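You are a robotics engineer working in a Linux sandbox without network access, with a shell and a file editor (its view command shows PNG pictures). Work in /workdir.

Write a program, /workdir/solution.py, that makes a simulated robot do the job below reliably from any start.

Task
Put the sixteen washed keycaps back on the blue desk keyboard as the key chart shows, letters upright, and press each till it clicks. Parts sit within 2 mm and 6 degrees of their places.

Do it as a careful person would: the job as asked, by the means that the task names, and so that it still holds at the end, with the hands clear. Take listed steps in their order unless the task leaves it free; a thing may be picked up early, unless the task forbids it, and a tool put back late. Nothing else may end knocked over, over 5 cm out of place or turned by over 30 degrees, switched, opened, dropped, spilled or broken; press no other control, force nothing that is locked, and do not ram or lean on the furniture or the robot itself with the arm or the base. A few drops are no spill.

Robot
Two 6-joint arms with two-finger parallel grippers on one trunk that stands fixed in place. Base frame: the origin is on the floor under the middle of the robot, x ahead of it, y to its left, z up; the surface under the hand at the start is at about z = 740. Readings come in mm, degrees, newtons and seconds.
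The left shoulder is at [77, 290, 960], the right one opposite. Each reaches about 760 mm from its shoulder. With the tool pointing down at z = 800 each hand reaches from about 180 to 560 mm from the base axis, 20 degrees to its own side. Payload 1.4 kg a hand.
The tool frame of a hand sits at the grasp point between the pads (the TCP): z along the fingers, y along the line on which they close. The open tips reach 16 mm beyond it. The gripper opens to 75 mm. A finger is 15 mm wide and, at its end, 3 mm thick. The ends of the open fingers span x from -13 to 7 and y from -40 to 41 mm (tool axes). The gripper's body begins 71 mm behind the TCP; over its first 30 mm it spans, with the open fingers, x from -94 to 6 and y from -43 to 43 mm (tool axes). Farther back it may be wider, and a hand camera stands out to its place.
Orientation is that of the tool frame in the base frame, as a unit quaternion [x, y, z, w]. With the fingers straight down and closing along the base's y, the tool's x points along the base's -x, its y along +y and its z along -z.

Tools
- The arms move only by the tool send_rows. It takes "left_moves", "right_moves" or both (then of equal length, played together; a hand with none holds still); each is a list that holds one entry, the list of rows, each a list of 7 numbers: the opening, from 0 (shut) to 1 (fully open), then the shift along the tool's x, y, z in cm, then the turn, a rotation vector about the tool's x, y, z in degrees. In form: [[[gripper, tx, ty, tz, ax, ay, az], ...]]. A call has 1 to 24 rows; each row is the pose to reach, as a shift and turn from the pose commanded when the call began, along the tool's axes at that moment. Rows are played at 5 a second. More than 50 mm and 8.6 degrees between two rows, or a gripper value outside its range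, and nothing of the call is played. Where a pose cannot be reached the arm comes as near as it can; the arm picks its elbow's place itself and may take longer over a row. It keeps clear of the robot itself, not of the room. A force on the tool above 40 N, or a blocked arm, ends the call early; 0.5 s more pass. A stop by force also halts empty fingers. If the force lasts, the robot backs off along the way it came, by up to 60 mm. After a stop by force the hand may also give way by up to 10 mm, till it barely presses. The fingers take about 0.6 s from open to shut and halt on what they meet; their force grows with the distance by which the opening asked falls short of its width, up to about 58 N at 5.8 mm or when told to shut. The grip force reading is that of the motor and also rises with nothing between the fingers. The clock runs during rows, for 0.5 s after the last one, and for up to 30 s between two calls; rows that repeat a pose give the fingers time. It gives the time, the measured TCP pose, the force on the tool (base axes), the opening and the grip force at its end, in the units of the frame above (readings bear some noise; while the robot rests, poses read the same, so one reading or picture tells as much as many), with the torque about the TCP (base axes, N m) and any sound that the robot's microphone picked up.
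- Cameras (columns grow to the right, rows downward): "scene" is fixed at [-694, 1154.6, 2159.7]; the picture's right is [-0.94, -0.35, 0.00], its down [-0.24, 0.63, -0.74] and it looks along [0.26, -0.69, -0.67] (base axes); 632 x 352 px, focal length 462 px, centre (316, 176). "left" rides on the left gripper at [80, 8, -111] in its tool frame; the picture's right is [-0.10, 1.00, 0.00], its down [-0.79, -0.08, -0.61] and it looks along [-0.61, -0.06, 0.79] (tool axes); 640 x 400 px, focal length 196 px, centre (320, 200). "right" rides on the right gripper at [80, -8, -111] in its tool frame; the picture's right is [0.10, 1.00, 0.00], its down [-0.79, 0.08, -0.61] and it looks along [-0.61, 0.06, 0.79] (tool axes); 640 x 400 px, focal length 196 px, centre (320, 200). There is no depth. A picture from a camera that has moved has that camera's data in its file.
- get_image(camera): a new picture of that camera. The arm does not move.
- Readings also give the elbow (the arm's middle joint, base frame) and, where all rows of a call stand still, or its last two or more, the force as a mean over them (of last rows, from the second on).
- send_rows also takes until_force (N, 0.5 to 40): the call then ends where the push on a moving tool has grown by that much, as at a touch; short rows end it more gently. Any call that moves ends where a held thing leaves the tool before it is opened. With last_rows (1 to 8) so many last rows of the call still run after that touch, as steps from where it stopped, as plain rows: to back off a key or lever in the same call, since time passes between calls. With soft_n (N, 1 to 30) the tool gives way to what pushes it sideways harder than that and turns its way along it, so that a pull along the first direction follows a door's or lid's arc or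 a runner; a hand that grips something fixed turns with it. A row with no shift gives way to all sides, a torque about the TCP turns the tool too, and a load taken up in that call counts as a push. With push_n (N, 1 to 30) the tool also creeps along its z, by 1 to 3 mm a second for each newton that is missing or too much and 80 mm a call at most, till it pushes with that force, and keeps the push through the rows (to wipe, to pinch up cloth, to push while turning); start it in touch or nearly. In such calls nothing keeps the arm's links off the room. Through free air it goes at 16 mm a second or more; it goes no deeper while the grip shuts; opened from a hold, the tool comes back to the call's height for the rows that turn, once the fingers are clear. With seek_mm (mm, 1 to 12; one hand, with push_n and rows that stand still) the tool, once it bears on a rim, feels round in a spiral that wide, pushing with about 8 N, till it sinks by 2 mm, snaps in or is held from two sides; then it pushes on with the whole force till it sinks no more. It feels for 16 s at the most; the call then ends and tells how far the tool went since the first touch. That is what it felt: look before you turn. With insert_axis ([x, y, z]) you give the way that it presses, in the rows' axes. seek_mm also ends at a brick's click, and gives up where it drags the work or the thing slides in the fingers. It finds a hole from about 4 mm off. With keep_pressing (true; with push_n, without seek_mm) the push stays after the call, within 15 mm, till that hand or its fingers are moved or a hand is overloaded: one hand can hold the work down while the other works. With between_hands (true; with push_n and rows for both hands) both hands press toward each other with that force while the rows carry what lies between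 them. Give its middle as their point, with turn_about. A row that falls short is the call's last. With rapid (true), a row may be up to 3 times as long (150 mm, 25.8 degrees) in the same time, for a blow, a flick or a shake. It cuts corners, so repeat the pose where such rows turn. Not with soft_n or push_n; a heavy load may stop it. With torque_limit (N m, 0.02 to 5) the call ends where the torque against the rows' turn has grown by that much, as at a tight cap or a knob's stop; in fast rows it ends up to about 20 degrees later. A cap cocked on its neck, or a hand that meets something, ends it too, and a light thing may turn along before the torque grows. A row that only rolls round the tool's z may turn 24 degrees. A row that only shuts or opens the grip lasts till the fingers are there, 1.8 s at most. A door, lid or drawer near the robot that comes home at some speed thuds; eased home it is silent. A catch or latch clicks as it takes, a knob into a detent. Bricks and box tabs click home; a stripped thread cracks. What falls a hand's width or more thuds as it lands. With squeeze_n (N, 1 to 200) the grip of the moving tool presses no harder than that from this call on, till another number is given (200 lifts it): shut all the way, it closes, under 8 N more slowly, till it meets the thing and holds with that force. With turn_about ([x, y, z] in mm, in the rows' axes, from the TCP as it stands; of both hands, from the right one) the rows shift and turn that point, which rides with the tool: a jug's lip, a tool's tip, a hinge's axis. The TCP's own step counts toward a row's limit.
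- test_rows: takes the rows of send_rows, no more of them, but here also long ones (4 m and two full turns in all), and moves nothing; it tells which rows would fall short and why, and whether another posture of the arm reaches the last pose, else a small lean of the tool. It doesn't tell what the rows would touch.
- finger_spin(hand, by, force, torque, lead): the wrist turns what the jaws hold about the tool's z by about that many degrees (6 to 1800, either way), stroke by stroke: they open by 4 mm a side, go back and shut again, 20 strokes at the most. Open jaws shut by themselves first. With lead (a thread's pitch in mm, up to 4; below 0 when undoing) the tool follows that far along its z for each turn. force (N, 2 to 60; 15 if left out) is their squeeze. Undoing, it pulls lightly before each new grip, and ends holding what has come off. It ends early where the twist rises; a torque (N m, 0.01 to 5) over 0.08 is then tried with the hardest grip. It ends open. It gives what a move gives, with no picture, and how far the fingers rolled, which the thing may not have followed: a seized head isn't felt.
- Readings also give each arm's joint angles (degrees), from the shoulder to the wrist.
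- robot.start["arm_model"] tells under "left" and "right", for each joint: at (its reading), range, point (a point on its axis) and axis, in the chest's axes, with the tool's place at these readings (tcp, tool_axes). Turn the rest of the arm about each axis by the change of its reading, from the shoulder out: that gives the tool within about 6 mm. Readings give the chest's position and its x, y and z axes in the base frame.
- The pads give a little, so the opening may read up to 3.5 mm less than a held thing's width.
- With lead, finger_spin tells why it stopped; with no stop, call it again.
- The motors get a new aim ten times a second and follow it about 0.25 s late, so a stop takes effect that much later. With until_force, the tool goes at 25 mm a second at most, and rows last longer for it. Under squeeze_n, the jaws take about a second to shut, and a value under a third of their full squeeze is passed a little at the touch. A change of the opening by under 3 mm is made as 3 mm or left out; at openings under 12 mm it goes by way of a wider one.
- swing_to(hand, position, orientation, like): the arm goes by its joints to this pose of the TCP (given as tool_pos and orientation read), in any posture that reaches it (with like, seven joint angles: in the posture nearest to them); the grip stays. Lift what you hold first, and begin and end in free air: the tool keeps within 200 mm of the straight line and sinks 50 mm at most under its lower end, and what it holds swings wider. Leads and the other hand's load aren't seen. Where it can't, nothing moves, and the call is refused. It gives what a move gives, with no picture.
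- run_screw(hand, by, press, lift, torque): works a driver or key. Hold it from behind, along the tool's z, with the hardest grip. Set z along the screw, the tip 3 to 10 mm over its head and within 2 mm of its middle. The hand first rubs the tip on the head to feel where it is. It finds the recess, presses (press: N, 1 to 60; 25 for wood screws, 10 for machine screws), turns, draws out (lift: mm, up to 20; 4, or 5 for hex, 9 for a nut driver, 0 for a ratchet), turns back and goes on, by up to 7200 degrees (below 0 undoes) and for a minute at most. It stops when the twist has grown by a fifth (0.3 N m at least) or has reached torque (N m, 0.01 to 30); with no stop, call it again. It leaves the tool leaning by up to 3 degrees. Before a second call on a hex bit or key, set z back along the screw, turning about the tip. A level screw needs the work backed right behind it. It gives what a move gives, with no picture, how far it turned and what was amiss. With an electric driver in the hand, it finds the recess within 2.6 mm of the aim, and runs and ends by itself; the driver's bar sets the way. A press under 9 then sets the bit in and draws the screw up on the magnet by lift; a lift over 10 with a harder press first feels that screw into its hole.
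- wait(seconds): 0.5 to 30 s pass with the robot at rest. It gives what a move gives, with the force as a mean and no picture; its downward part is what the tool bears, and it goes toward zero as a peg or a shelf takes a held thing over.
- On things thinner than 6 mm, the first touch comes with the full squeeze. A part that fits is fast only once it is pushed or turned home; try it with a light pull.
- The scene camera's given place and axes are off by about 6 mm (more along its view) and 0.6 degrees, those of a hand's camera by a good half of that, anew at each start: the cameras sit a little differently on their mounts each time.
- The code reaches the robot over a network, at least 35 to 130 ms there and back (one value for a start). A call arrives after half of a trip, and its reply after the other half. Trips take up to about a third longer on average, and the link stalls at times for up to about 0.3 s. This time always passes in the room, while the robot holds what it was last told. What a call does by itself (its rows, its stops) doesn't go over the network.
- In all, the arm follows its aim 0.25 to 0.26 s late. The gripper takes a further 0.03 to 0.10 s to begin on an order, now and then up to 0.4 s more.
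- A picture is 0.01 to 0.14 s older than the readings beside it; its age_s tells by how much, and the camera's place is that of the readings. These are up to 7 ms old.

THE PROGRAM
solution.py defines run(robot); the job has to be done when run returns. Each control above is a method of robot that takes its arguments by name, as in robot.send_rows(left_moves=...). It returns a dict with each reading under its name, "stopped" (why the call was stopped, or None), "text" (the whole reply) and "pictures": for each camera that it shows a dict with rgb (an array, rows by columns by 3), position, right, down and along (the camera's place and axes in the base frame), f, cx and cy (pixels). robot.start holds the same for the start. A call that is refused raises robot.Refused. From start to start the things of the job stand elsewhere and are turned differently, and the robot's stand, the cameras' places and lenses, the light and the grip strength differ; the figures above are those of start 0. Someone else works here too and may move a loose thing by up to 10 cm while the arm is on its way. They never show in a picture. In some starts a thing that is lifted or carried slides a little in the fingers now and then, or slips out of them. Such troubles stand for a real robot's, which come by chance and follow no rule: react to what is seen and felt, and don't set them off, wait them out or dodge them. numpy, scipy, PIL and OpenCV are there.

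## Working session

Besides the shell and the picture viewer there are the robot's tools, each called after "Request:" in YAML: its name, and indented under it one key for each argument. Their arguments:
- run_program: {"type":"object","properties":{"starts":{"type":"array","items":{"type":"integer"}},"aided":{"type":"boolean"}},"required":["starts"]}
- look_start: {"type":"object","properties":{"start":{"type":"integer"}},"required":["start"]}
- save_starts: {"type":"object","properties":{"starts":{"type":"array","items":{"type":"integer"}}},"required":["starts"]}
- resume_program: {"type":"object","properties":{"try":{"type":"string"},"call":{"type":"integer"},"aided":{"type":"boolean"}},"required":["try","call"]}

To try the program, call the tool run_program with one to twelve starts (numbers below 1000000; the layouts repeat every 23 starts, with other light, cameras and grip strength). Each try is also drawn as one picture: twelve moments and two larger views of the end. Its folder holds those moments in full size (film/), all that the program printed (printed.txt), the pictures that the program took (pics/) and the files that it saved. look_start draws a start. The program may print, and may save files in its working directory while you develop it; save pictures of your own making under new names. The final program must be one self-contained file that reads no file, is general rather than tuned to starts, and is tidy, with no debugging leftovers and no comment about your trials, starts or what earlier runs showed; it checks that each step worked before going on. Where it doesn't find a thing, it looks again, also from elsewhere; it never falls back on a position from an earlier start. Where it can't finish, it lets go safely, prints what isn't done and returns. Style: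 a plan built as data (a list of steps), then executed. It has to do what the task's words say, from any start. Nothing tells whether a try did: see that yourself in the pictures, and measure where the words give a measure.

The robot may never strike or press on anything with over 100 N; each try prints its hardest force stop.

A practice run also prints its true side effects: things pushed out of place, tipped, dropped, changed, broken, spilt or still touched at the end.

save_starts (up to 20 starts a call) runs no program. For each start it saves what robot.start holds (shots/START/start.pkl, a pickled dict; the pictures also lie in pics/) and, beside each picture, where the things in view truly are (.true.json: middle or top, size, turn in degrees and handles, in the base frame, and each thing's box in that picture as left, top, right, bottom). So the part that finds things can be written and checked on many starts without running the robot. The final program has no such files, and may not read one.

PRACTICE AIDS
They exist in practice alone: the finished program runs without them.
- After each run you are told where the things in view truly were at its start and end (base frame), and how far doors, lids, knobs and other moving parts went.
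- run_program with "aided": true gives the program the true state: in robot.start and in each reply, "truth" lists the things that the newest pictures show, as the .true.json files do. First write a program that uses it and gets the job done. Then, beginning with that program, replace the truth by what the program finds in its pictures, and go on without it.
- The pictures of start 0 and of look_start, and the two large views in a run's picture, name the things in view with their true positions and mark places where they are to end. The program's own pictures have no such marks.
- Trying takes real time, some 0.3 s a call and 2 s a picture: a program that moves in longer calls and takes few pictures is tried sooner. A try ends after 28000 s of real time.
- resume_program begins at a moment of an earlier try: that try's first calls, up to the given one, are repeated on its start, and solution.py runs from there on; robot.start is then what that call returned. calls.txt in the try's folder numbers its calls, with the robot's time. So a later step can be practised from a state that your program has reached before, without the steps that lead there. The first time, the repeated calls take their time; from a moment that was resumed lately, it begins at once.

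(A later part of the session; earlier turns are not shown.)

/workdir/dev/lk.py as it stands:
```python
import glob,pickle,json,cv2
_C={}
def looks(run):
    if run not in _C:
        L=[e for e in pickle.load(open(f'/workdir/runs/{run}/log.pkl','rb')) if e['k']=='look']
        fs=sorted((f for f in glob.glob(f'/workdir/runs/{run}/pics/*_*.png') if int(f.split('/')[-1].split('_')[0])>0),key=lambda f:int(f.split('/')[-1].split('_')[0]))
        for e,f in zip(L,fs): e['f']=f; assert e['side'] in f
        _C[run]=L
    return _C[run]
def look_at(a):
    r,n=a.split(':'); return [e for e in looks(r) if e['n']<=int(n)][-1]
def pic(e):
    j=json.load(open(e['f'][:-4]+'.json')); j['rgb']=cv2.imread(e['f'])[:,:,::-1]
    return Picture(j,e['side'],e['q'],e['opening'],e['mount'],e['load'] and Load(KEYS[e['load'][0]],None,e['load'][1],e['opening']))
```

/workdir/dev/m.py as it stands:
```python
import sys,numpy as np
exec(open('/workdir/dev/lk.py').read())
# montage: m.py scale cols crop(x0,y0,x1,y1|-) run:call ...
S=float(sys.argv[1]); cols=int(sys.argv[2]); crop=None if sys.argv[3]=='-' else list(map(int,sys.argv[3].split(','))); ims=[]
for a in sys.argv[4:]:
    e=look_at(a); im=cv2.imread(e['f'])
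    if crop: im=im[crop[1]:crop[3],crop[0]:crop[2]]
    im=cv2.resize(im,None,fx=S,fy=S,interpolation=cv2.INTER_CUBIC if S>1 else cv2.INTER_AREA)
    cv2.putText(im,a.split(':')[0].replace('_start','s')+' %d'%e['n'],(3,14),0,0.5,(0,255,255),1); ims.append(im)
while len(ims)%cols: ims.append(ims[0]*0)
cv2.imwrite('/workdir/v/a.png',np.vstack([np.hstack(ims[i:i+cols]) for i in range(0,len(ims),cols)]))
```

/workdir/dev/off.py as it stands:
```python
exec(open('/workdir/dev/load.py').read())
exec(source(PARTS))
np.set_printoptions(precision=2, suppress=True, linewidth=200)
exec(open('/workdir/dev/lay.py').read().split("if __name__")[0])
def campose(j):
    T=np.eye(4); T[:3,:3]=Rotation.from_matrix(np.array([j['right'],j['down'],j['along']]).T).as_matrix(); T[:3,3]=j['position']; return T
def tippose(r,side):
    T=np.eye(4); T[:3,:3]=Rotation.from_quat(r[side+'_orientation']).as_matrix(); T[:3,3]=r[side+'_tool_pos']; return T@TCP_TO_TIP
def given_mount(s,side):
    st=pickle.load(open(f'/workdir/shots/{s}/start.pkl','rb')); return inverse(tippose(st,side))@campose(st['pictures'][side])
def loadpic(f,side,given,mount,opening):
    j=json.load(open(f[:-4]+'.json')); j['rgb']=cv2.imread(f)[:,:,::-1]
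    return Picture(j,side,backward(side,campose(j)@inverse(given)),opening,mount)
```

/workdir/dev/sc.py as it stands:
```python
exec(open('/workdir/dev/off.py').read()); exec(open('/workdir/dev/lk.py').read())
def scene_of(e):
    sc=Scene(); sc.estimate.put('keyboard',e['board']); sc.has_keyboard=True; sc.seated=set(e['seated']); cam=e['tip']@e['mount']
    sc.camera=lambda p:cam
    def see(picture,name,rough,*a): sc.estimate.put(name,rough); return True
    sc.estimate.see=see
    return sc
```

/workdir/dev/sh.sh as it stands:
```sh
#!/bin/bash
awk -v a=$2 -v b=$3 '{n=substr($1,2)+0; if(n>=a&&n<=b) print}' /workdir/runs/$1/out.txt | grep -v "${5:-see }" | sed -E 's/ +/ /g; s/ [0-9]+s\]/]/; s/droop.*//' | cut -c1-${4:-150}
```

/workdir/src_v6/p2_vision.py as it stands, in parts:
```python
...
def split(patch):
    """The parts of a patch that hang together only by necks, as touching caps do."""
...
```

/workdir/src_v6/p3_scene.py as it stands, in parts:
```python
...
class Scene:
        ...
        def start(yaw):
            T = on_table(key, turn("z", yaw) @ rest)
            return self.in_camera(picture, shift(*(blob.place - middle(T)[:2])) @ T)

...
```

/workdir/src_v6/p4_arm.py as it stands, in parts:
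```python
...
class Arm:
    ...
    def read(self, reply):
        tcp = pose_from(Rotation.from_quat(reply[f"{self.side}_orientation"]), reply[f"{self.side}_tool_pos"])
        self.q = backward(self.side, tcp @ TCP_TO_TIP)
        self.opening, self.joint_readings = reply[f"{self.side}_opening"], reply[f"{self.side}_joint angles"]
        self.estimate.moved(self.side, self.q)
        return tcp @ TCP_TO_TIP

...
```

Request:
run_program:
  starts: [24,26,27,30,31,32,35,38]
  aided: true

```text
start 24: the program ran to its end; ended at 1781 s after 845 calls; force stops 0; side effects: none; picture: runs/045_start24/film.png
truly, at the start (base frame, mm): blue desk keyboard middle [470.0, -50.0, 753.0], turned -89.0 degrees; three keycap middle [319.0, -376.0, 745.0], turned -123.0 degrees; seven keycap middle [543.0, 171.0, 745.0], turned -4.0 degrees; back keycap middle [597.0, -107.0, 745.0], turned 137.0 degrees; tab keycap middle [351.0, -233.0, 745.0], turned -17.0 degrees; letter w keycap middle [378.0, -22.0, 745.0], turned 153.0 degrees; letter r keycap middle [211.0, 93.0, 745.0], turned -128.0 degrees; letter y keycap middle [323.0, 38.0, 745.0], turned -76.0 degrees; letter p keycap middle [365.0, -102.0, 745.0], turned 26.0 degrees; letter d keycap middle [556.0, 112.0, 745.0], turned 106.0 degrees; letter k keycap middle [347.0, -335.0, 745.0], turned -53.0 degrees; enter keycap middle [569.0, 21.0, 745.0], turned 175.0 degrees; letter c keycap middle [600.0, 70.0, 745.0], turned -90.0 degrees; letter b keycap middle [310.0, -29.0, 745.0], turned -83.0 degrees; letter m keycap middle [507.0, 248.0, 745.0], turned 117.0 degrees; space bar middle [587.0, -343.0, 745.0], turned -95.0 degrees
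truly, at the end (base frame, mm): blue desk keyboard middle [469.0, -51.0, 753.0], turned -89.0 degrees; three keycap middle [506.0, 26.0, 761.0], turned -89.0 degrees; seven keycap middle [507.0, -50.0, 761.0], turned -89.0 degrees; back keycap middle [509.0, -174.0, 761.0], turned -89.0 degrees; tab keycap middle [487.0, 78.0, 761.0], turned -90.0 degrees; letter w keycap middle [487.0, 35.0, 761.0], turned -89.0 degrees; letter r keycap middle [488.0, -3.0, 761.0], turned -89.0 degrees; letter y keycap middle [488.0, -41.0, 761.0], turned -89.0 degrees; letter p keycap middle [489.0, -117.0, 761.0], turned -89.0 degrees; letter d keycap middle [468.0, 11.0, 761.0], turned -89.0 degrees; letter g keycap middle [469.0, -27.0, 761.0], turned -89.0 degrees; letter k keycap middle [470.0, -84.0, 761.0], turned -89.0 degrees; enter keycap middle [471.0, -172.0, 761.0], turned -89.0 degrees; letter c keycap middle [450.0, 2.0, 761.0], turned -89.0 degrees; letter b keycap middle [450.0, -36.0, 761.0], turned -89.0 degrees; letter m keycap middle [451.0, -75.0, 761.0], turned -89.0 degrees
not done: []

start 26: the program ran to its end; ended at 1723 s after 913 calls; force stops 0; side effects: none; picture: runs/045_start26/film.png
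truly, at the start (base frame, mm): blue desk keyboard middle [417.0, 1.0, 753.0], turned -90.0 degrees; three keycap middle [217.0, -55.0, 745.0], turned -117.0 degrees; seven keycap middle [585.0, 22.0, 745.0], turned 131.0 degrees; back keycap middle [582.0, -154.0, 745.0], turned 110.0 degrees; tab keycap middle [217.0, 17.0, 745.0], turned 179.0 degrees; letter w keycap middle [336.0, -309.0, 745.0], turned 26.0 degrees; letter r keycap middle [301.0, 18.0, 745.0], turned 87.0 degrees; letter y keycap middle [234.0, 60.0, 745.0], turned -81.0 degrees; letter p keycap middle [407.0, -339.0, 745.0], turned -21.0 degrees; letter d keycap middle [295.0, 77.0, 745.0], turned 153.0 degrees; letter g keycap middle [448.0, -239.0, 745.0], turned 78.0 degrees; letter k keycap middle [579.0, -90.0, 745.0], turned -53.0 degrees; enter keycap middle [309.0, -140.0, 745.0], turned 173.0 degrees; letter c keycap middle [234.0, 233.0, 745.0], turned -130.0 degrees; letter b keycap middle [516.0, 158.0, 745.0], turned 131.0 degrees; letter m keycap middle [637.0, 200.0, 745.0], turned -65.0 degrees
truly, at the end (base frame, mm): blue desk keyboard middle [417.0, 1.0, 753.0], turned -90.0 degrees; three keycap middle [454.0, 77.0, 761.0], turned -90.0 degrees; seven keycap middle [455.0, 1.0, 761.0], turned -90.0 degrees; back keycap middle [456.0, -123.0, 761.0], turned -90.0 degrees; tab keycap middle [435.0, 130.0, 761.0], turned -90.0 degrees; letter w keycap middle [435.0, 87.0, 761.0], turned -89.0 degrees; letter r keycap middle [436.0, 49.0, 761.0], turned -89.0 degrees; letter y keycap middle [436.0, 11.0, 761.0], turned -89.0 degrees; letter p keycap middle [436.0, -66.0, 761.0], turned -90.0 degrees; letter d keycap middle [416.0, 63.0, 761.0], turned -89.0 degrees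; letter g keycap middle [417.0, 25.0, 761.0], turned -89.0 degrees; letter k keycap middle [417.0, -32.0, 761.0], turned -90.0 degrees; enter keycap middle [418.0, -121.0, 761.0], turned -89.0 degrees; letter c keycap middle [397.0, 53.0, 761.0], turned -89.0 degrees; letter b keycap middle [398.0, 15.0, 761.0], turned -89.0 degrees; letter m keycap middle [398.0, -23.0, 761.0], turned -90.0 degrees
not done: []

start 27: the program ran to its end; ended at 2369 s after 1043 calls; force stops 0; side effects: none; picture: runs/045_start27/film.png
truly, at the start (base frame, mm): blue desk keyboard middle [289.0, 2.0, 753.0], turned 38.0 degrees; three keycap middle [301.0, -249.0, 745.0], turned 63.0 degrees; seven keycap middle [595.0, 0.0, 745.0], turned 105.0 degrees; back keycap middle [386.0, -188.0, 745.0], turned 16.0 degrees; tab keycap middle [437.0, -388.0, 745.0], turned 55.0 degrees; letter w keycap middle [513.0, -220.0, 745.0], turned -95.0 degrees; letter r keycap middle [576.0, 351.0, 745.0], turned 115.0 degrees; letter y keycap middle [514.0, 237.0, 745.0], turned 151.0 degrees; letter p keycap middle [252.0, -166.0, 745.0], turned -77.0 degrees; letter d keycap middle [490.0, 304.0, 745.0], turned -115.0 degrees; letter g keycap middle [588.0, -67.0, 745.0], turned 117.0 degrees; letter k keycap middle [246.0, -204.0, 745.0], turned -63.0 degrees; enter keycap middle [495.0, 137.0, 745.0], turned -103.0 degrees; letter c keycap middle [528.0, 46.0, 745.0], turned -103.0 degrees; letter b keycap middle [443.0, -309.0, 745.0], turned -151.0 degrees; letter m keycap middle [442.0, 256.0, 745.0], turned 94.0 degrees
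truly, at the end (base frame, mm): blue desk keyboard middle [289.0, 3.0, 753.0], turned 38.0 degrees; back keycap middle [363.0, 109.0, 761.0], turned 38.0 degrees; tab keycap middle [176.0, -61.0, 761.0], turned 38.0 degrees; letter w keycap middle [210.0, -35.0, 761.0], turned 38.0 degrees; letter r keycap middle [240.0, -12.0, 761.0], turned 38.0 degrees; letter y keycap middle [270.0, 12.0, 761.0], turned 38.0 degrees; letter p keycap middle [330.0, 58.0, 761.0], turned 38.0 degrees; letter d keycap middle [240.0, -35.0, 761.0], turned 38.0 degrees; letter g keycap middle [270.0, -12.0, 761.0], turned 38.0 degrees; letter k keycap middle [315.0, 23.0, 761.0], turned 38.0 degrees; enter keycap middle [385.0, 77.0, 761.0], turned 38.0 degrees; letter c keycap middle [259.0, -45.0, 761.0], turned 38.0 degrees; letter b keycap middle [290.0, -21.0, 761.0], turned 37.0 degrees; letter m keycap middle [320.0, 2.0, 761.0], turned 38.0 degrees; space bar middle [303.0, -35.0, 761.0], turned -142.0 degrees
seat ['Tab', inf]: it would not go home
park ['left']: the arm could not go there
not done: []

start 30: the program ran to its end; ended at 1751 s after 754 calls; force stops 0; side effects: none; picture: runs/045_start30/film.png
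truly, at the start (base frame, mm): blue desk keyboard middle [416.0, 28.0, 753.0], turned -91.0 degrees; three keycap middle [273.0, -252.0, 745.0], turned -71.0 degrees; seven keycap middle [507.0, 49.0, 745.0], turned -119.0 degrees; back keycap middle [392.0, -319.0, 745.0], turned -92.0 degrees; tab keycap middle [264.0, -182.0, 745.0], turned 124.0 degrees; letter w keycap middle [581.0, -111.0, 745.0], turned -38.0 degrees; letter r keycap middle [544.0, 252.0, 745.0], turned 161.0 degrees; letter y keycap middle [495.0, 240.0, 745.0], turned 114.0 degrees; letter p keycap middle [308.0, -158.0, 745.0], turned -175.0 degrees; letter d keycap middle [595.0, 236.0, 745.0], turned -61.0 degrees; letter g keycap middle [268.0, 67.0, 745.0], turned -105.0 degrees; letter k keycap middle [460.0, -152.0, 745.0], turned 137.0 degrees; enter keycap middle [417.0, 294.0, 745.0], turned 106.0 degrees; letter c keycap middle [519.0, 141.0, 745.0], turned 124.0 degrees; letter b keycap middle [415.0, -183.0, 745.0], turned -3.0 degrees; letter m keycap middle [329.0, 316.0, 745.0], turned -64.0 degrees
truly, at the end (base frame, mm): blue desk keyboard middle [415.0, 28.0, 753.0], turned -91.0 degrees; three keycap middle [455.0, 103.0, 761.0], turned -91.0 degrees; seven keycap middle [453.0, 27.0, 761.0], turned -91.0 degrees; back keycap middle [451.0, -97.0, 761.0], turned -91.0 degrees; tab keycap middle [437.0, 156.0, 761.0], turned -90.0 degrees; letter w keycap middle [436.0, 113.0, 761.0], turned -91.0 degrees; letter r keycap middle [435.0, 75.0, 761.0], turned -91.0 degrees; letter y keycap middle [435.0, 37.0, 761.0], turned -91.0 degrees; letter p keycap middle [433.0, -39.0, 761.0], turned -90.0 degrees; letter d keycap middle [417.0, 90.0, 761.0], turned -91.0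 degrees; letter g keycap middle [416.0, 52.0, 761.0], turned -91.0 degrees; letter k keycap middle [415.0, -5.0, 761.0], turned -91.0 degrees; enter keycap middle [413.0, -94.0, 761.0], turned -91.0 degrees; letter c keycap middle [397.0, 81.0, 761.0], turned -91.0 degrees; letter b keycap middle [397.0, 42.0, 761.0], turned -91.0 degrees; letter m keycap middle [396.0, 4.0, 761.0], turned -92.0 degrees
not done: []

start 31: the program ran to its end; ended at 2772 s after 1504 calls; force stops 0; side effects: none; picture: runs/045_start31/film.png
truly, at the start (base frame, mm): blue desk keyboard middle [480.0, 46.0, 753.0], turned -91.0 degrees; three keycap middle [577.0, 75.0, 745.0], turned -160.0 degrees; seven keycap middle [477.0, 278.0, 745.0], turned -124.0 degrees; back keycap middle [293.0, -148.0, 745.0], turned -97.0 degrees; tab keycap middle [623.0, -58.0, 745.0], turned 148.0 degrees; letter w keycap middle [357.0, 37.0, 745.0], turned 22.0 degrees; letter r keycap middle [520.0, 352.0, 745.0], turned -149.0 degrees; letter y keycap middle [657.0, 56.0, 745.0], turned 123.0 degrees; letter p keycap middle [520.0, -198.0, 745.0], turned -116.0 degrees; letter d keycap middle [629.0, 4.0, 745.0], turned -34.0 degrees; letter g keycap middle [317.0, -50.0, 745.0], turned -147.0 degrees; letter k keycap middle [460.0, -320.0, 745.0], turned 102.0 degrees; enter keycap middle [656.0, 193.0, 745.0], turned -17.0 degrees; letter c keycap middle [693.0, 113.0, 745.0], turned -122.0 degrees; letter b keycap middle [318.0, -98.0, 745.0], turned -103.0 degrees; letter m keycap middle [297.0, 225.0, 745.0], turned 59.0 degrees
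truly, at the end (base frame, mm): blue desk keyboard middle [480.0, 46.0, 753.0], turned -91.0 degrees; three keycap middle [577.0, 75.0, 745.0], turned -160.0 degrees; seven keycap middle [477.0, 278.0, 745.0], turned -124.0 degrees; back keycap middle [516.0, -78.0, 761.0], turned -92.0 degrees; tab keycap middle [623.0, -58.0, 745.0], turned 148.0 degrees; letter w keycap middle [357.0, 37.0, 745.0], turned 21.0 degrees; letter r keycap middle [520.0, 352.0, 745.0], turned -149.0 degrees; letter y keycap middle [657.0, 56.0, 745.0], turned 123.0 degrees; letter p keycap middle [520.0, -198.0, 745.0], turned -116.0 degrees; letter d keycap middle [629.0, 4.0, 745.0], turned -34.0 degrees; letter g keycap middle [317.0, -50.0, 745.0], turned -147.0 degrees; letter k keycap middle [460.0, -320.0, 745.0], turned 102.0 degrees; enter keycap middle [656.0, 193.0, 745.0], turned -17.0 degrees; letter c keycap middle [693.0, 113.0, 745.0], turned -122.0 degrees; letter b keycap middle [318.0, -98.0, 745.0], turned -103.0 degrees; letter m keycap middle [297.0, 225.0, 745.0], turned 59.0 degrees
CRASH

start 32: the program ran to its end; ended at 2735 s after 1153 calls; force stops 1, the hardest at 40 N; side effects: none; picture: runs/045_start32/film.png
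truly, at the start (base frame, mm): blue desk keyboard middle [428.0, -19.0, 753.0], turned -90.0 degrees; three keycap middle [320.0, -181.0, 745.0], turned -167.0 degrees; seven keycap middle [338.0, -84.0, 745.0], turned 75.0 degrees; back keycap middle [497.0, -370.0, 745.0], turned 158.0 degrees; tab keycap middle [606.0, -275.0, 745.0], turned 15.0 degrees; letter w keycap middle [400.0, -349.0, 745.0], turned 13.0 degrees; letter r keycap middle [575.0, 35.0, 745.0], turned 157.0 degrees; letter y keycap middle [606.0, 172.0, 745.0], turned -141.0 degrees; letter p keycap middle [308.0, -40.0, 745.0], turned 161.0 degrees; letter d keycap middle [270.0, -41.0, 745.0], turned 80.0 degrees; letter g keycap middle [277.0, -234.0, 745.0], turned 14.0 degrees; letter k keycap middle [436.0, -226.0, 745.0], turned -161.0 degrees; enter keycap middle [490.0, 194.0, 745.0], turned -159.0 degrees; letter c keycap middle [566.0, 205.0, 745.0], turned 106.0 degrees; letter b keycap middle [555.0, -197.0, 745.0], turned -149.0 degrees; letter m keycap middle [301.0, -119.0, 745.0], turned -166.0 degrees
truly, at the end (base frame, mm): blue desk keyboard middle [427.0, -19.0, 753.0], turned -90.0 degrees; three keycap middle [465.0, 57.0, 761.0], turned -90.0 degrees; seven keycap middle [465.0, -19.0, 761.0], turned -90.0 degrees; back keycap middle [466.0, -143.0, 761.0], turned -90.0 degrees; tab keycap middle [445.0, 109.0, 761.0], turned -89.0 degrees; letter w keycap middle [446.0, 67.0, 761.0], turned -90.0 degrees; letter r keycap middle [446.0, 28.0, 761.0], turned -88.0 degrees; letter y keycap middle [446.0, -10.0, 761.0], turned -90.0 degrees; letter p keycap middle [447.0, -86.0, 761.0], turned -90.0 degrees; letter d keycap middle [427.0, 43.0, 761.0], turned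 -90.0 degrees; letter g keycap middle [427.0, 5.0, 761.0], turned -90.0 degrees; letter k keycap middle [428.0, -53.0, 761.0], turned -90.0 degrees; enter keycap middle [428.0, -141.0, 761.0], turned -90.0 degrees; letter c keycap middle [408.0, 33.0, 761.0], turned -90.0 degrees; letter b keycap middle [408.0, -5.0, 761.0], turned -90.0 degrees; letter m keycap middle [408.0, -43.0, 761.0], turned -90.0 degrees
seat ['M', inf]: it would not go home
not done: []

start 35: the program ran to its end; ended at 1339 s after 595 calls; force stops 0; side effects: none; picture: runs/045_start35/film.png
truly, at the start (base frame, mm): blue desk keyboard middle [422.0, -50.0, 753.0], turned -90.0 degrees; three keycap middle [306.0, -244.0, 745.0], turned -151.0 degrees; seven keycap middle [263.0, 127.0, 745.0], turned 122.0 degrees; back keycap middle [559.0, -205.0, 745.0], turned -68.0 degrees; tab keycap middle [389.0, -249.0, 745.0], turned -69.0 degrees; letter w keycap middle [341.0, -346.0, 745.0], turned -136.0 degrees; letter r keycap middle [272.0, 176.0, 745.0], turned -128.0 degrees; letter y keycap middle [305.0, 122.0, 745.0], turned 162.0 degrees; letter p keycap middle [270.0, -78.0, 745.0], turned 166.0 degrees; letter d keycap middle [480.0, 227.0, 745.0], turned 145.0 degrees; letter g keycap middle [432.0, -257.0, 745.0], turned 55.0 degrees; letter k keycap middle [476.0, -263.0, 745.0], turned 146.0 degrees; enter keycap middle [517.0, -77.0, 745.0], turned 168.0 degrees; letter c keycap middle [314.0, -50.0, 745.0], turned 133.0 degrees; letter b keycap middle [245.0, -30.0, 745.0], turned -3.0 degrees; letter m keycap middle [611.0, 128.0, 745.0], turned -29.0 degrees
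truly, at the end (base frame, mm): blue desk keyboard middle [421.0, -50.0, 753.0], turned -90.0 degrees; three keycap middle [459.0, 26.0, 761.0], turned -90.0 degrees; seven keycap middle [459.0, -50.0, 761.0], turned -90.0 degrees; back keycap middle [459.0, -174.0, 761.0], turned -90.0 degrees; tab keycap middle [440.0, 78.0, 761.0], turned -91.0 degrees; letter w keycap middle [440.0, 35.0, 761.0], turned -90.0 degrees; letter r keycap middle [440.0, -3.0, 761.0], turned -89.0 degrees; letter y keycap middle [440.0, -41.0, 761.0], turned -90.0 degrees; letter p keycap middle [440.0, -117.0, 761.0], turned -90.0 degrees; letter d keycap middle [421.0, 12.0, 761.0], turned -90.0 degrees; letter g keycap middle [421.0, -27.0, 761.0], turned -90.0 degrees; letter k keycap middle [421.0, -84.0, 761.0], turned -90.0 degrees; enter keycap middle [421.0, -172.0, 761.0], turned -90.0 degrees; letter c keycap middle [402.0, 2.0, 761.0], turned -89.0 degrees; letter b keycap middle [402.0, -36.0, 761.0], turned -90.0 degrees; letter m keycap middle [402.0, -74.0, 761.0], turned -90.0 degrees
not done: []

start 38: the program ran to its end; ended at 1260 s after 562 calls; force stops 0; side effects: none; picture: runs/045_start38/film.png
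truly, at the start (base frame, mm): blue desk keyboard middle [424.0, 30.0, 753.0], turned -91.0 degrees; three keycap middle [411.0, -251.0, 745.0], turned 78.0 degrees; seven keycap middle [585.0, 268.0, 745.0], turned -36.0 degrees; back keycap middle [538.0, 143.0, 745.0], turned 131.0 degrees; tab keycap middle [536.0, 263.0, 745.0], turned -95.0 degrees; letter w keycap middle [313.0, 71.0, 745.0], turned -115.0 degrees; letter r keycap middle [210.0, 97.0, 745.0], turned -6.0 degrees; letter y keycap middle [450.0, 244.0, 745.0], turned -79.0 degrees; letter p keycap middle [479.0, -177.0, 745.0], turned -165.0 degrees; letter d keycap middle [622.0, 140.0, 745.0], turned 142.0 degrees; letter g keycap middle [625.0, -152.0, 745.0], turned 6.0 degrees; letter k keycap middle [307.0, -101.0, 745.0], turned 4.0 degrees; enter keycap middle [308.0, 254.0, 745.0], turned -161.0 degrees; letter c keycap middle [336.0, 12.0, 745.0], turned -23.0 degrees; letter b keycap middle [535.0, -271.0, 745.0], turned -29.0 degrees; letter m keycap middle [282.0, 145.0, 745.0], turned -136.0 degrees
truly, at the end (base frame, mm): blue desk keyboard middle [423.0, 30.0, 753.0], turned -91.0 degrees; three keycap middle [463.0, 105.0, 761.0], turned -91.0 degrees; seven keycap middle [461.0, 29.0, 761.0], turned -91.0 degrees; back keycap middle [459.0, -95.0, 761.0], turned -92.0 degrees; tab keycap middle [445.0, 158.0, 761.0], turned -91.0 degrees; letter w keycap middle [444.0, 115.0, 761.0], turned -91.0 degrees; letter r keycap middle [443.0, 77.0, 761.0], turned -91.0 degrees; letter y keycap middle [443.0, 39.0, 761.0], turned -90.0 degrees; letter p keycap middle [441.0, -37.0, 761.0], turned -92.0 degrees; letter d keycap middle [425.0, 92.0, 761.0], turned -91.0 degrees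; letter g keycap middle [424.0, 53.0, 761.0], turned -91.0 degrees; letter k keycap middle [423.0, -4.0, 761.0], turned -91.0 degrees; enter keycap middle [421.0, -92.0, 761.0], turned -91.0 degrees; letter c keycap middle [405.0, 82.0, 761.0], turned -91.0 degrees; letter b keycap middle [405.0, 44.0, 761.0], turned -92.0 degrees; letter m keycap middle [404.0, 6.0, 761.0], turned -91.0 degrees
not done: []
```

```bash
cd /workdir; python3 dev/sum.py 045_start{24,26,27,30,31,32,35,38} | cut -c1-900
```

```text
===== 045_start24 [845 1781s] done real 1037 missing []
Space@257:>drag v1 r12>ins OK
Tab@306: r-12(AWAY@318) v1 r-12>put l12>ins OK
R@460: l27(GRIP@585) l-12>put r20>ins OK
inspect@827: | plain 13
===== 045_start26 [913 1722s] done real 1002 missing []
Enter@129: r12>ins>sight OK
C@328: l-20>ins(REACH@346)>put l-12>ins OK
3@425: l20(GRIP@549)
3@672: l20(GRIP@797) l-12>put l-12>ins OK
inspect@898: | plain 13
===== 045_start27 [1043 2369s] done real 1414 missing []
 v14(the arm could not go there@67) v8
Tab@432: r12>put l-27>ins(REACH@462)>put l-27>ins(NOREST@511)>put l-20>ins(REACH@542)>put>drag>drag>drag>drag>drag>drag>drag>drag>drag>drag>drag>drag>drag>drag>drag>drag v15(GIVEUP@850)
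inspect@983: v2
Tab@990: l12>put l-27>ins OK | plain 15
===== 045_start30 [754 1751s] done real 1023 missing []
Tab@72: l20>ins(SLIP@91)>reach>reach>ins v1 OK
R@188: l20(SLIP@208) v1 l12>put l12>ins OK
inspect@738: | plain 14
===== 045_start31 ing ['Tab', 'Enter', 'W', 'R', 'Y', 'P', 'D', 'G', 'K', 'C', 'B', 'M', '3', '7']
 v97(the arm could not go there@351) v51
Space@521: l12(GRIP@552) l12(stopped in row 3 (left hand): the held t@561) r27>ins OK
Back@591: r20>ins>sight OK
Enter@619: v1
W@623: l12(GRIP@655) l-12(stopped in row 3 (left hand): the held t@671) l12(GRIP@703) l-12(GRIP@738)
  File "solution.py", line 2013, in run
    try: _run(_Robot(robot))
         ~~~~^^^^^^^^^^^^^^^
  File "solution.py", line 1908, in run
    step(job, *arguments)
    ~~~~^^^^^^^^^^^^^^^^^
  File "solution.py", line 1942, in g
    try: r = f(s, *a, **k)
             ~^^^^^^^^^^^^
  File "solution.py", line 1864, in seat
    self.find_caps([name])
    ~~~~~~~~~~~~~~^^^^^^^^
  File "solution.py", line 1942, in g
    try: r = f(s, *a, **k)
             ~^^^^^^^^^^^^
  File "solution.py", line 1588, in find_caps
    self.view_spot(*views[0], rank)
    ~~~~~~~~~~~~~~^^^^^^^^^^^^^^^^^
  File "solution.py", line 1537, in view_spot
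    return self.view(*sorted(views, key=first)[rank % len(views)][1:])
           ~~~~~~~~~^^^^^^^^^^^^^^^^^^^^^^^^^^^^^^^^^^^^^^^^^^^^^^^^^^
  File "solution.py", line 1942, in g
    try: r = f(s, *a, **k)
             ~^^^^^^^^^^^^
  File "solution.py", line 1524, in view
    picture = arm.look()
  File "solution.py", line 1942, in g
    try: r = f(s, *a, **k)
             ~^^^^^^^^^^^^
  File "solution.py", line 1036, in look
    data = self.robot.get_image(camera=self.side)["pictures"][self.side]
           ~~~~~~~~~~~~~~~~~~~~^^^^^^^^^^^^^^^^^^
  File "solution.py", line 1927, in g
    if _S['n'] > MAXCALLS: raise RuntimeError('too many calls')
                           ^^^^^^^^^^^^^^^^^^^^^^^^^^^^^^^^^^^^
RuntimeError: too many calls
R@739:>litter>reach>sight v138(KBD@1204) | plain 0
===== 045_start32 [1153 2735s] done real 1617 missing []
M@355: r12>ins(SLIP@366) v1
Enter@451: l12>put r12>ins>sight OK
W@501: r20(ROOM@504) r12>put l12>ins OK
R@546: l33>put l12>ins(SLIP@582)>reach>ins v1 OK
M@612: r47t102(gone) v1 r47t102(gone) v1 l47t102(gone) v1 r-33t102(gone) v1 r47t102(gone) v1 l47t102(gone) v1 r-33t102(gone) v1 r47t102(gone) v1 l47t102(gone) v1 r-33t102(gone) v1 r47t102(gone) v1 l47t102(gone) v1 r-33t102(gone)>drag>drag v2(FORCE@743)>drag v1 r47t180>put>drag>drag>drag v3(GIVEUP@836)
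inspect@880: v4
M@895: v1 r12t102>put v1 r47t102>put v1 r12>ins(SLIP@951)>litter>reach>put v24 r47t180>put v1 r-12t102>put v1 r47t102>put v1 r12>ins OK | plain 12
===== 045_start35 [595 1339s] done real 840 missing []
inspect@580: | plain 16
===== 045_start38 [562 1260s] done real 770 missing []
Space@73: l12(mv) l12>ins OK
inspect@551: | plain 15
```

```bash
cd /workdir; head -60 runs/045_start31/out.txt | cut -c1-150; bash dev/sh.sh 045_start31 521 562 140 | head -40
```

```text
[10 11s] mount left [  82.79    7.   -110.97]
[20 20s] mount right [  81.88   -8.74 -105.51]
[23 25s]  view right [392. -60. 900.] -50 True lying 3 unread 8 
[27 36s]  view left [415.  57. 860.] -121 False lying 4 unread 9 
[30 39s]  view left [391.  13. 830.] -127 False lying 4 unread 11 
[34 50s]  view left [454. 155. 830.] 22 False lying 4 unread 18 
[37 52s]  view left [379. 134. 900.] 14 False lying 3 unread 17 
[41 63s]     see keyboard 33 True tip change [-1.24  1.08 -2.28] 0.40 deg
[41 63s]  view right [371.  -4. 860.] 130 True lying 5 unread 17 
[45 76s]     see keyboard 26 True tip change [-1.46 -1.09  2.04] 0.30 deg
[45 76s]  view right [445. -72. 830.] -56 True lying 5 unread 16 
[49 87s]     see keyboard 27 True tip change [ 0.38  1.73 -1.48] 0.27 deg
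[49 87s]  view right [354.  22. 830.] 90 True lying 6 unread 15 
[52 93s]     see keyboard 4 True tip change [-1.98 -0.22  0.13] 0.13 deg
[52 93s]  view right [367. -66. 900.] -5 True lying 6 unread 16 
[55 99s]     see keyboard 18 True tip change [-0.75 -0.7   1.54] 0.18 deg
[55 99s]  view right [ 483. -104.  820.] -62 True lying 8 unread 14 
[58 107s]     see keyboard 11 True tip change [ 1.04  0.49 -0.01] 0.06 deg
[58 107s]  view right [474. -86. 820.] 114 True lying 9 unread 13 
[62 118s]  view left [492. 191. 820.] 72 False lying 9 unread 14 
[65 126s]  view left [344. 149. 820.] -28 False lying 9 unread 17 
[68 133s]  view left [514. 236. 820.] 78 False lying 9 unread 17 
[71 136s]  view left [528. 193. 820.] 74 False lying 9 unread 19 
[74 142s]  view left [469. 261. 820.] -6 False lying 9 unread 21 
[77 146s]  view left [354.  89. 820.] -36 False lying 9 unread 21 
[80 153s]  view left [515. 248. 820.] 80 False lying 9 unread 21 
[84 164s]  view right [ 482. -173.  820.] 103 False lying 10 unread 20 
[88 173s]  view left [320. 217. 820.] -18 False lying 10 unread 23 
[91 181s]  view left [514. 361. 820.] 94 False lying 10 unread 22 
[95 193s]  view left [477. 252. 820.] -93 False lying 10 unread 21 
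[99 205s]  view left [525. 258. 820.] 81 False lying 10 unread 21 
[102 208s]  view left [512. 205. 820.] 75 False lying 10 unread 22 
[103 214s]    ! ["left hand out of reach, approached as far as the arm can: row 20 (row 20: the arm would meet the robot's body; short by 11.0 mm and 
[105 215s]  view left [178.  31. 820.] -25 False lying 10 unread 23 
[106 216s]     anchor True
[109 221s]  view left [479. 308. 820.] 43 False lying 10 unread 23 
[112 225s]  view left [483. 171. 820.] 69 False lying 10 unread 23 
[115 229s]  view left [468. 408. 820.] 57 False lying 10 unread 21 
[118 235s]  view left [173. -32. 820.] 14 False lying 10 unread 22 
[122 244s]  view right [ 300. -122.  820.] 37 False lying 10 unread 22 
[126 252s]  view left [483. 420. 820.] 102 False lying 10 unread 23 
[129 255s]  view left [505. 421. 820.] 102 False lying 10 unread 22 
[132 260s]  view left [448. 408. 820.] 16 False lying 10 unread 22 
[135 265s]  view left [484. 441. 820.] 105 False lying 10 unread 22 
[139 273s]  view right [ 475. -296.  820.] 43 False lying 11 unread 21 
[143 281s]  view left [484. 432. 820.] 104 False lying 11 unread 21 
[146 284s]  view left [475. 457. 820.] 107 False lying 11 unread 22 
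[149 289s]  view left [436. 455. 820.] 22 False lying 11 unread 21 
[152 294s]  view left [489. 475. 820.] 109 False lying 11 unread 21 
[155 299s]  view left [322. 500. 820.] 37 False lying 11 unread 20 
[158 304s]  view left [438. 151. 880.] 65 False lying 11 unread 19 
[162 314s]     see keyboard 15 True tip change [-0.84 -0.65  0.04] 0.07 deg
[162 314s]  view right [ 414. -101.  880.] 115 True lying 11 unread 18 
[166 324s]  view left [460. 187. 880.] 70 False lying 11 unread 19 
[169 328s]  view left [466. 459. 820.] 108 False lying 11 unread 19 
[172 336s]  view left [322.  82. 880.] -40 False lying 11 unread 23 
[175 340s]  view left [421. 209. 820.] -14 False lying 11 unread 26 
[178 343s]  view left [402. 140. 820.] -25 False lying 11 unread 22 
[181 347s]  view left [404. 422. 820.] 19 False lying 11 unread 20 
[185 356s]     see keyboard 5 True tip change [-0.28  0.05  0.6 ] 0.05 deg
[521] view right [ 320. -280. 900.] 45 False lying 11 unread 32 
[521] == seat Space 3.5
[521] move 1.0 insert left p12 s0 w18 stem
[522] pick Space left p12 s0 w18 [311. 137. 740.] 101 tilt 0
[526] settle True [-0.9 0.82 0.42] 
[529] settle True [ 0.3 -0.27 0.61] 
[532] shut 0.9
[532] grip 0.9 None
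[535] settle True [-0.51 0.85 0.82] 
[538] shut 0.0
[538] grip 0.0 None
[541] settle True [-0.74 0. 0.61] 
[544] shut 0.2
[544] grip 0.2 None
[547] settle True [ 0.4 0.1 -0.11] 
[550] shut 0.0
[550] grip 0.0 None
[552] X pick Trouble no good grip on it
[553] move 2.8 insert left p12 s0 w18 stem
[553] pick Space left p12 s0 w18 [311. 136. 740.] 101 tilt 0
[557] settle True [0.26 0.15 0.21] 
[559] settle True [ 0.02 -0.24 -0.4 ] 
[561] ! ['stopped in row 3 (left hand): the held thing left the tool; the commanded pose is now the measured one']
[561] X grip Trouble stopped in row 3 (left hand): the held thing left the tool; the commanded pose is now the measured one
[562] move 2.9 insert right p27 s0 w18 stem
```

```bash
cd /workdir; python3 dev/m.py 1 3 - 045_start31:27 045_start31:30 045_start31:34 045_start31:37 045_start31:41 045_start31:530
```

```text
(no output)
```

View /workdir/v/a.png

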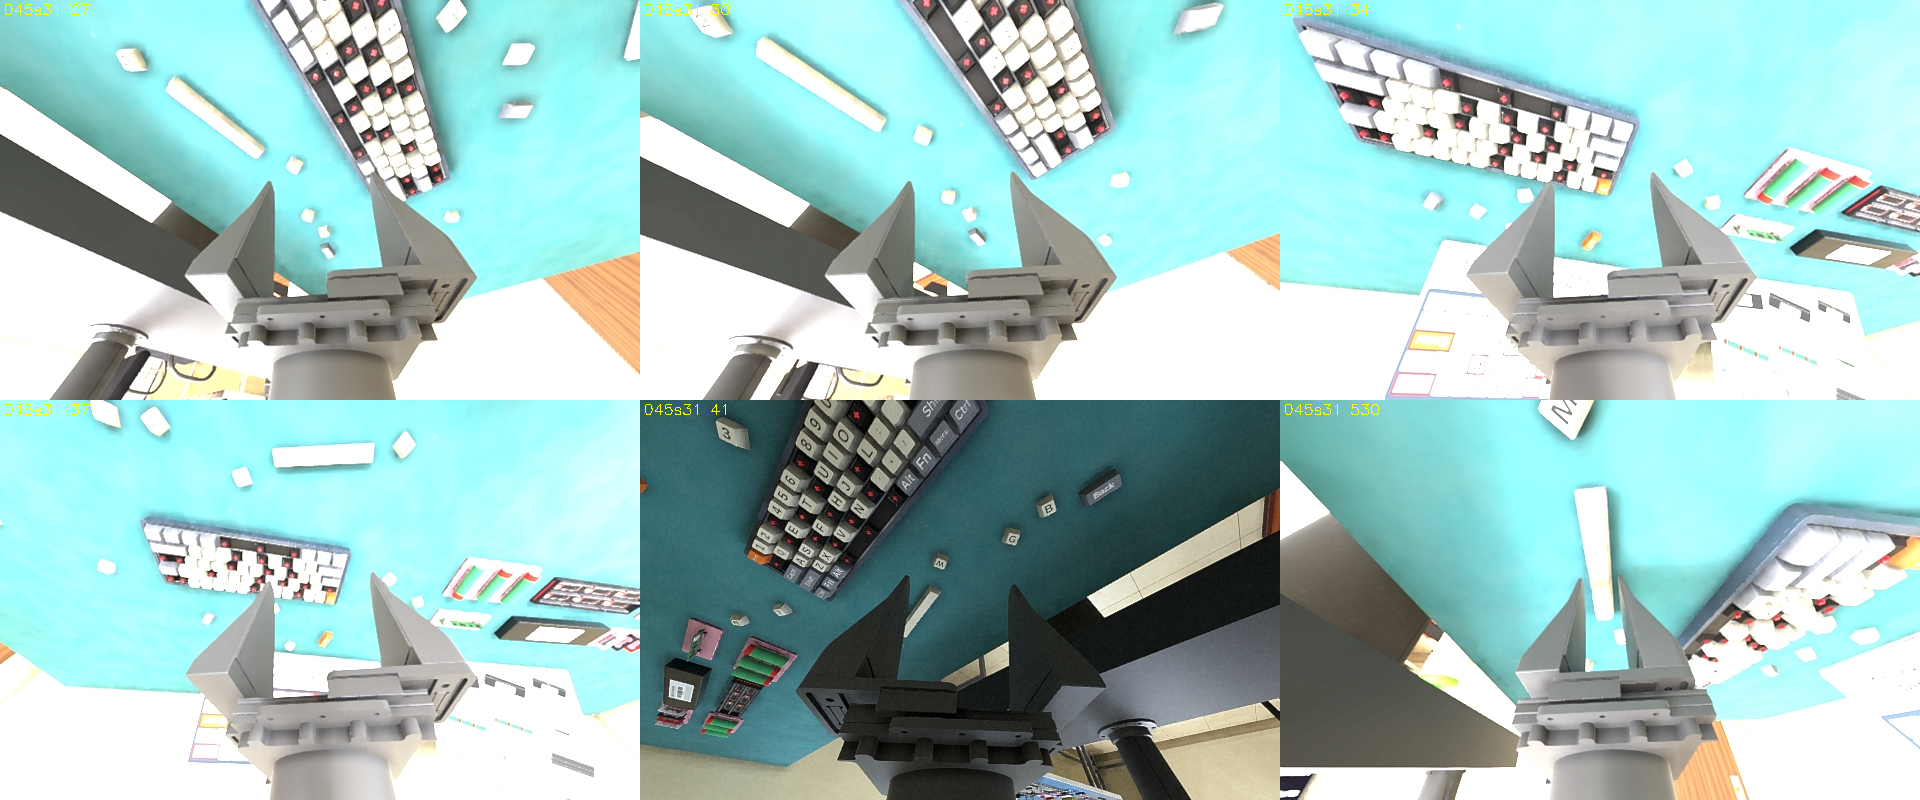

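```bash
cd /workdir; ls shots | sort -n | tr '\n' ' '; cat > /tmp/d1.py <<'E'
exec(open('/workdir/dev/sc.py').read())
def lev(rgb):
    rgb=rgb.astype(np.float32); red,cyan=rgb[...,0],rgb[...,1:].mean(2); t=(red<0.7*cyan)&(cyan>25)
    return np.median(cyan[t]) if t.any() else 0
o=[]
for d in sorted(glob.glob('/workdir/shots/*/start.pkl'),key=lambda f:int(f.split('/')[-2])):
    s=pickle.load(open(d,'rb')); o.append('%s:%d/%d'%(d.split('/')[-2],*(lev(np.asarray(s['pictures'][k]['rgb'])) for k in ('left','right'))))
print(' '.join(o))
o=[]
for d in sorted(glob.glob('/workdir/runs/0[34][0-9]_*')):
    if not os.path.exists(d+'/log.pkl') or int(d.split('/')[-1][:3])<36: continue
    r=d.split('/')[-1]; v=[]
    for k in ('left','right'):
        fs=sorted(glob.glob(d+'/pics/*_%s.png'%k))
        L=[lev(cv2.imread(f)[:,:,::-1]) for f in fs[:1]+fs[1::max(1,len(fs)//8)]]
        if len(L)>1: v.append('%d:%d-%d'%(L[0],min(L[1:]),max(L[1:])))
    o.append(r[:3]+'s'+r[9:]+' '+'/'.join(v))
print(' | '.join(o))
E
python3 /tmp/d1.py; ls runs/045_start31/pics | head -5; cat runs/045_start31/pics/000_left.json | head -c 600
```

```text
0 1 2 3 4 5 6 7 8 9 10 11 12 13 14 15 16 17 18 19 20 21 22 23 24 25 0:73/87 1:77/70 2:81/82 3:76/89 4:79/78 5:86/84 6:87/79 7:88/99 8:89/84 9:90/78 10:90/92 11:117/104 12:91/92 13:94/89 14:93/90 15:80/98 16:85/82 17:94/106 18:78/85 19:74/90 20:107/103 21:101/95 22:82/95 23:99/92 24:98/101 25:73/74
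038s0 73:70-99/87:81-105 | 038s10 90:96-116/92:89-108 | 038s11 117:111-132/104:96-124 | 038s13 94:74-106/89:83-104 | 038s14 93:79-103/90:79-104 | 038s2 81:71-101/82:78-90 | 038s5 86:82-96/84:78-99 | 038s6 87:79-89/79:84-105 | 039s14 93:67-100/90:78-106 | 040s0 73:79-90/87:70-108 | 040s28 83:81-97/84:83-105 | 040s36 76:65-103/79:73-100 | 041s0 73:71-99/87:79-97 | 041s28 83:80-92/84:88-100 | 041s36 76:68-95/79:69-98 | 041s37 77:76-104/96:85-106 | 042s4  | 043s13 94:80-110/89:76-105 | 043s14 93:71-103/90:57-102 | 043s5 86:56-99/84:76-98 | 044s14 93:87-103/90:77-104 | 044s5 86:77-95/84:59-93 | 045s24 98:77-108/101:98-118 | 045s26 88:64-97/83:81-100 | 045s27 93:89-105/86:99-111 | 045s30 93:78-118/100:77-114 | 045s31 249:243-254/87:85-104 | 045s32 81:76-105/90:85-104 | 045s35 83:66-109/75:75-101 | 045s38 86:79-96/101:75-120
000_left.json
000_left.png
000_right.json
000_right.png
000_scene.json
{"position": [218.4, 266.3, 1071.2], "right": [0.0983, 0.9951, 0.01], "down": [0.7835, -0.0835, 0.6157], "along": [0.6136, -0.0527, -0.7879], "f": 196.5, "cx": 320.0, "cy": 200.0, "age_s": 0.032}
```

Request:
save_starts:
  starts: [31,54,77,100,5001,5002,5003,5004,5005,5006,5007,5008,5009,5010,5011,5012,5013,5014,5015,5016]

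```text
shots/31: start.pkl, pics/000_scene.true.json, pics/000_right.true.json, pics/000_left.true.json
shots/54: start.pkl, pics/000_scene.true.json, pics/000_right.true.json, pics/000_left.true.json
shots/77: start.pkl, pics/000_scene.true.json, pics/000_right.true.json, pics/000_left.true.json
shots/100: start.pkl, pics/000_scene.true.json, pics/000_right.true.json, pics/000_left.true.json
shots/5001: start.pkl, pics/000_scene.true.json, pics/000_right.true.json, pics/000_left.true.json
shots/5002: start.pkl, pics/000_scene.true.json, pics/000_right.true.json, pics/000_left.true.json
shots/5003: start.pkl, pics/000_scene.true.json, pics/000_right.true.json, pics/000_left.true.json
shots/5004: start.pkl, pics/000_scene.true.json, pics/000_right.true.json, pics/000_left.true.json
shots/5005: start.pkl, pics/000_scene.true.json, pics/000_right.true.json, pics/000_left.true.json
shots/5006: start.pkl, pics/000_scene.true.json, pics/000_right.true.json, pics/000_left.true.json
shots/5007: start.pkl, pics/000_scene.true.json, pics/000_right.true.json, pics/000_left.true.json
shots/5008: start.pkl, pics/000_scene.true.json, pics/000_right.true.json, pics/000_left.true.json
shots/5009: start.pkl, pics/000_scene.true.json, pics/000_right.true.json, pics/000_left.true.json
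shots/5010: start.pkl, pics/000_scene.true.json, pics/000_right.true.json, pics/000_left.true.json
shots/5011: start.pkl, pics/000_scene.true.json, pics/000_right.true.json, pics/000_left.true.json
shots/5012: start.pkl, pics/000_scene.true.json, pics/000_right.true.json, pics/000_left.true.json
shots/5013: start.pkl, pics/000_scene.true.json, pics/000_right.true.json, pics/000_left.true.json
shots/5014: start.pkl, pics/000_scene.true.json, pics/000_right.true.json, pics/000_left.true.json
shots/5015: start.pkl, pics/000_scene.true.json, pics/000_right.true.json, pics/000_left.true.json
shots/5016: start.pkl, pics/000_scene.true.json, pics/000_right.true.json, pics/000_left.true.json
```

```bash
cd /workdir; sed -i '/^o=\[\]$/{x;s/^/x/;/xx/{x;Q};x}' /tmp/d1.py; python3 /tmp/d1.py | tr ' ' '\n' | tail -20 | tr '\n' ' '; python3 - <<'E'
import cv2,numpy as np
a=[cv2.imread('/workdir/runs/045_start31/pics/000_%s.png'%k) for k in ('left','right')]+[cv2.imread('/workdir/runs/045_start30/pics/000_left.png')]
cv2.imwrite('/workdir/v/a.png',np.hstack(a))
E
```

```text
31:249/87 54:255/107 77:74/94 100:88/76 5001:93/105 5002:99/82 5003:77/86 5004:75/83 5005:76/84 5006:84/88 5007:105/99 5008:84/86 5009:70/82 5010:93/80 5011:84/90 5012:91/102 5013:109/99 5014:78/86 5015:87/93 5016:69/83 
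```

View /workdir/v/a.png

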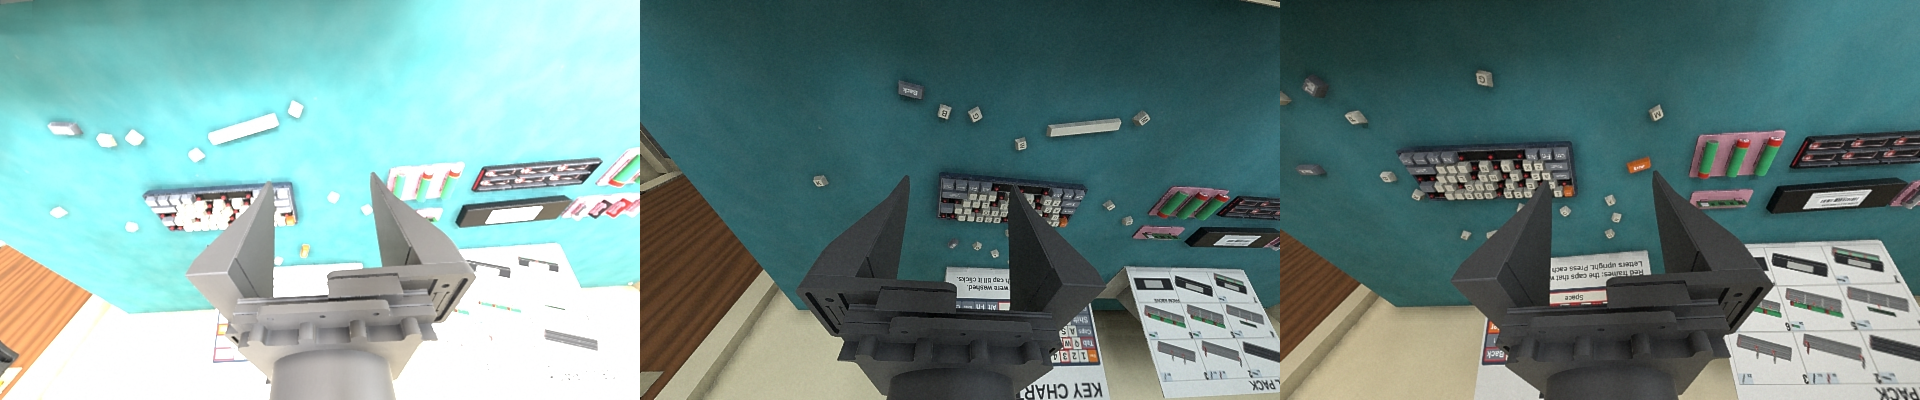

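Request:
save_starts:
  starts: [5022,5045,5068,5091,5114,5137,5160,5183,5017,5018,5019,5020,5021,5023,5024,5025,5026,5027,5028,5029]

```text
shots/5022: start.pkl, pics/000_scene.true.json, pics/000_right.true.json, pics/000_left.true.json
shots/5045: start.pkl, pics/000_scene.true.json, pics/000_right.true.json, pics/000_left.true.json
shots/5068: start.pkl, pics/000_scene.true.json, pics/000_right.true.json, pics/000_left.true.json
shots/5091: start.pkl, pics/000_scene.true.json, pics/000_right.true.json, pics/000_left.true.json
shots/5114: start.pkl, pics/000_scene.true.json, pics/000_right.true.json, pics/000_left.true.json
shots/5137: start.pkl, pics/000_scene.true.json, pics/000_right.true.json, pics/000_left.true.json
shots/5160: start.pkl, pics/000_scene.true.json, pics/000_right.true.json, pics/000_left.true.json
shots/5183: start.pkl, pics/000_scene.true.json, pics/000_right.true.json, pics/000_left.true.json
shots/5017: start.pkl, pics/000_scene.true.json, pics/000_right.true.json, pics/000_left.true.json
shots/5018: start.pkl, pics/000_scene.true.json, pics/000_right.true.json, pics/000_left.true.json
shots/5019: start.pkl, pics/000_scene.true.json, pics/000_right.true.json, pics/000_left.true.json
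shots/5020: start.pkl, pics/000_scene.true.json, pics/000_right.true.json, pics/000_left.true.json
shots/5021: start.pkl, pics/000_scene.true.json, pics/000_right.true.json, pics/000_left.true.json
shots/5023: start.pkl, pics/000_scene.true.json, pics/000_right.true.json, pics/000_left.true.json
shots/5024: start.pkl, pics/000_scene.true.json, pics/000_right.true.json, pics/000_left.true.json
shots/5025: start.pkl, pics/000_scene.true.json, pics/000_right.true.json, pics/000_left.true.json
shots/5026: start.pkl, pics/000_scene.true.json, pics/000_right.true.json, pics/000_left.true.json
shots/5027: start.pkl, pics/000_scene.true.json, pics/000_right.true.json, pics/000_left.true.json
shots/5028: start.pkl, pics/000_scene.true.json, pics/000_right.true.json, pics/000_left.true.json
shots/5029: start.pkl, pics/000_scene.true.json, pics/000_right.true.json, pics/000_left.true.json
```

Request:
save_starts:
  starts: [5030,5031,5032,5033,5034,5035,5036,5037,5038,5039,5040,5041,5042,5043,5044,5046,5047,5048,5049,5050]

```text
shots/5030: start.pkl, pics/000_scene.true.json, pics/000_right.true.json, pics/000_left.true.json
shots/5031: start.pkl, pics/000_scene.true.json, pics/000_right.true.json, pics/000_left.true.json
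shots/5032: start.pkl, pics/000_scene.true.json, pics/000_right.true.json, pics/000_left.true.json
shots/5033: start.pkl, pics/000_scene.true.json, pics/000_right.true.json, pics/000_left.true.json
shots/5034: start.pkl, pics/000_scene.true.json, pics/000_right.true.json, pics/000_left.true.json
shots/5035: start.pkl, pics/000_scene.true.json, pics/000_right.true.json, pics/000_left.true.json
shots/5036: start.pkl, pics/000_scene.true.json, pics/000_right.true.json, pics/000_left.true.json
shots/5037: start.pkl, pics/000_scene.true.json, pics/000_right.true.json, pics/000_left.true.json
shots/5038: start.pkl, pics/000_scene.true.json, pics/000_right.true.json, pics/000_left.true.json
shots/5039: start.pkl, pics/000_scene.true.json, pics/000_right.true.json, pics/000_left.true.json
shots/5040: start.pkl, pics/000_scene.true.json, pics/000_right.true.json, pics/000_left.true.json
shots/5041: start.pkl, pics/000_scene.true.json, pics/000_right.true.json, pics/000_left.true.json
shots/5042: start.pkl, pics/000_scene.true.json, pics/000_right.true.json, pics/000_left.true.json
shots/5043: start.pkl, pics/000_scene.true.json, pics/000_right.true.json, pics/000_left.true.json
shots/5044: start.pkl, pics/000_scene.true.json, pics/000_right.true.json, pics/000_left.true.json
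shots/5046: start.pkl, pics/000_scene.true.json, pics/000_right.true.json, pics/000_left.true.json
shots/5047: start.pkl, pics/000_scene.true.json, pics/000_right.true.json, pics/000_left.true.json
shots/5048: start.pkl, pics/000_scene.true.json, pics/000_right.true.json, pics/000_left.true.json
shots/5049: start.pkl, pics/000_scene.true.json, pics/000_right.true.json, pics/000_left.true.json
shots/5050: start.pkl, pics/000_scene.true.json, pics/000_right.true.json, pics/000_left.true.json
```

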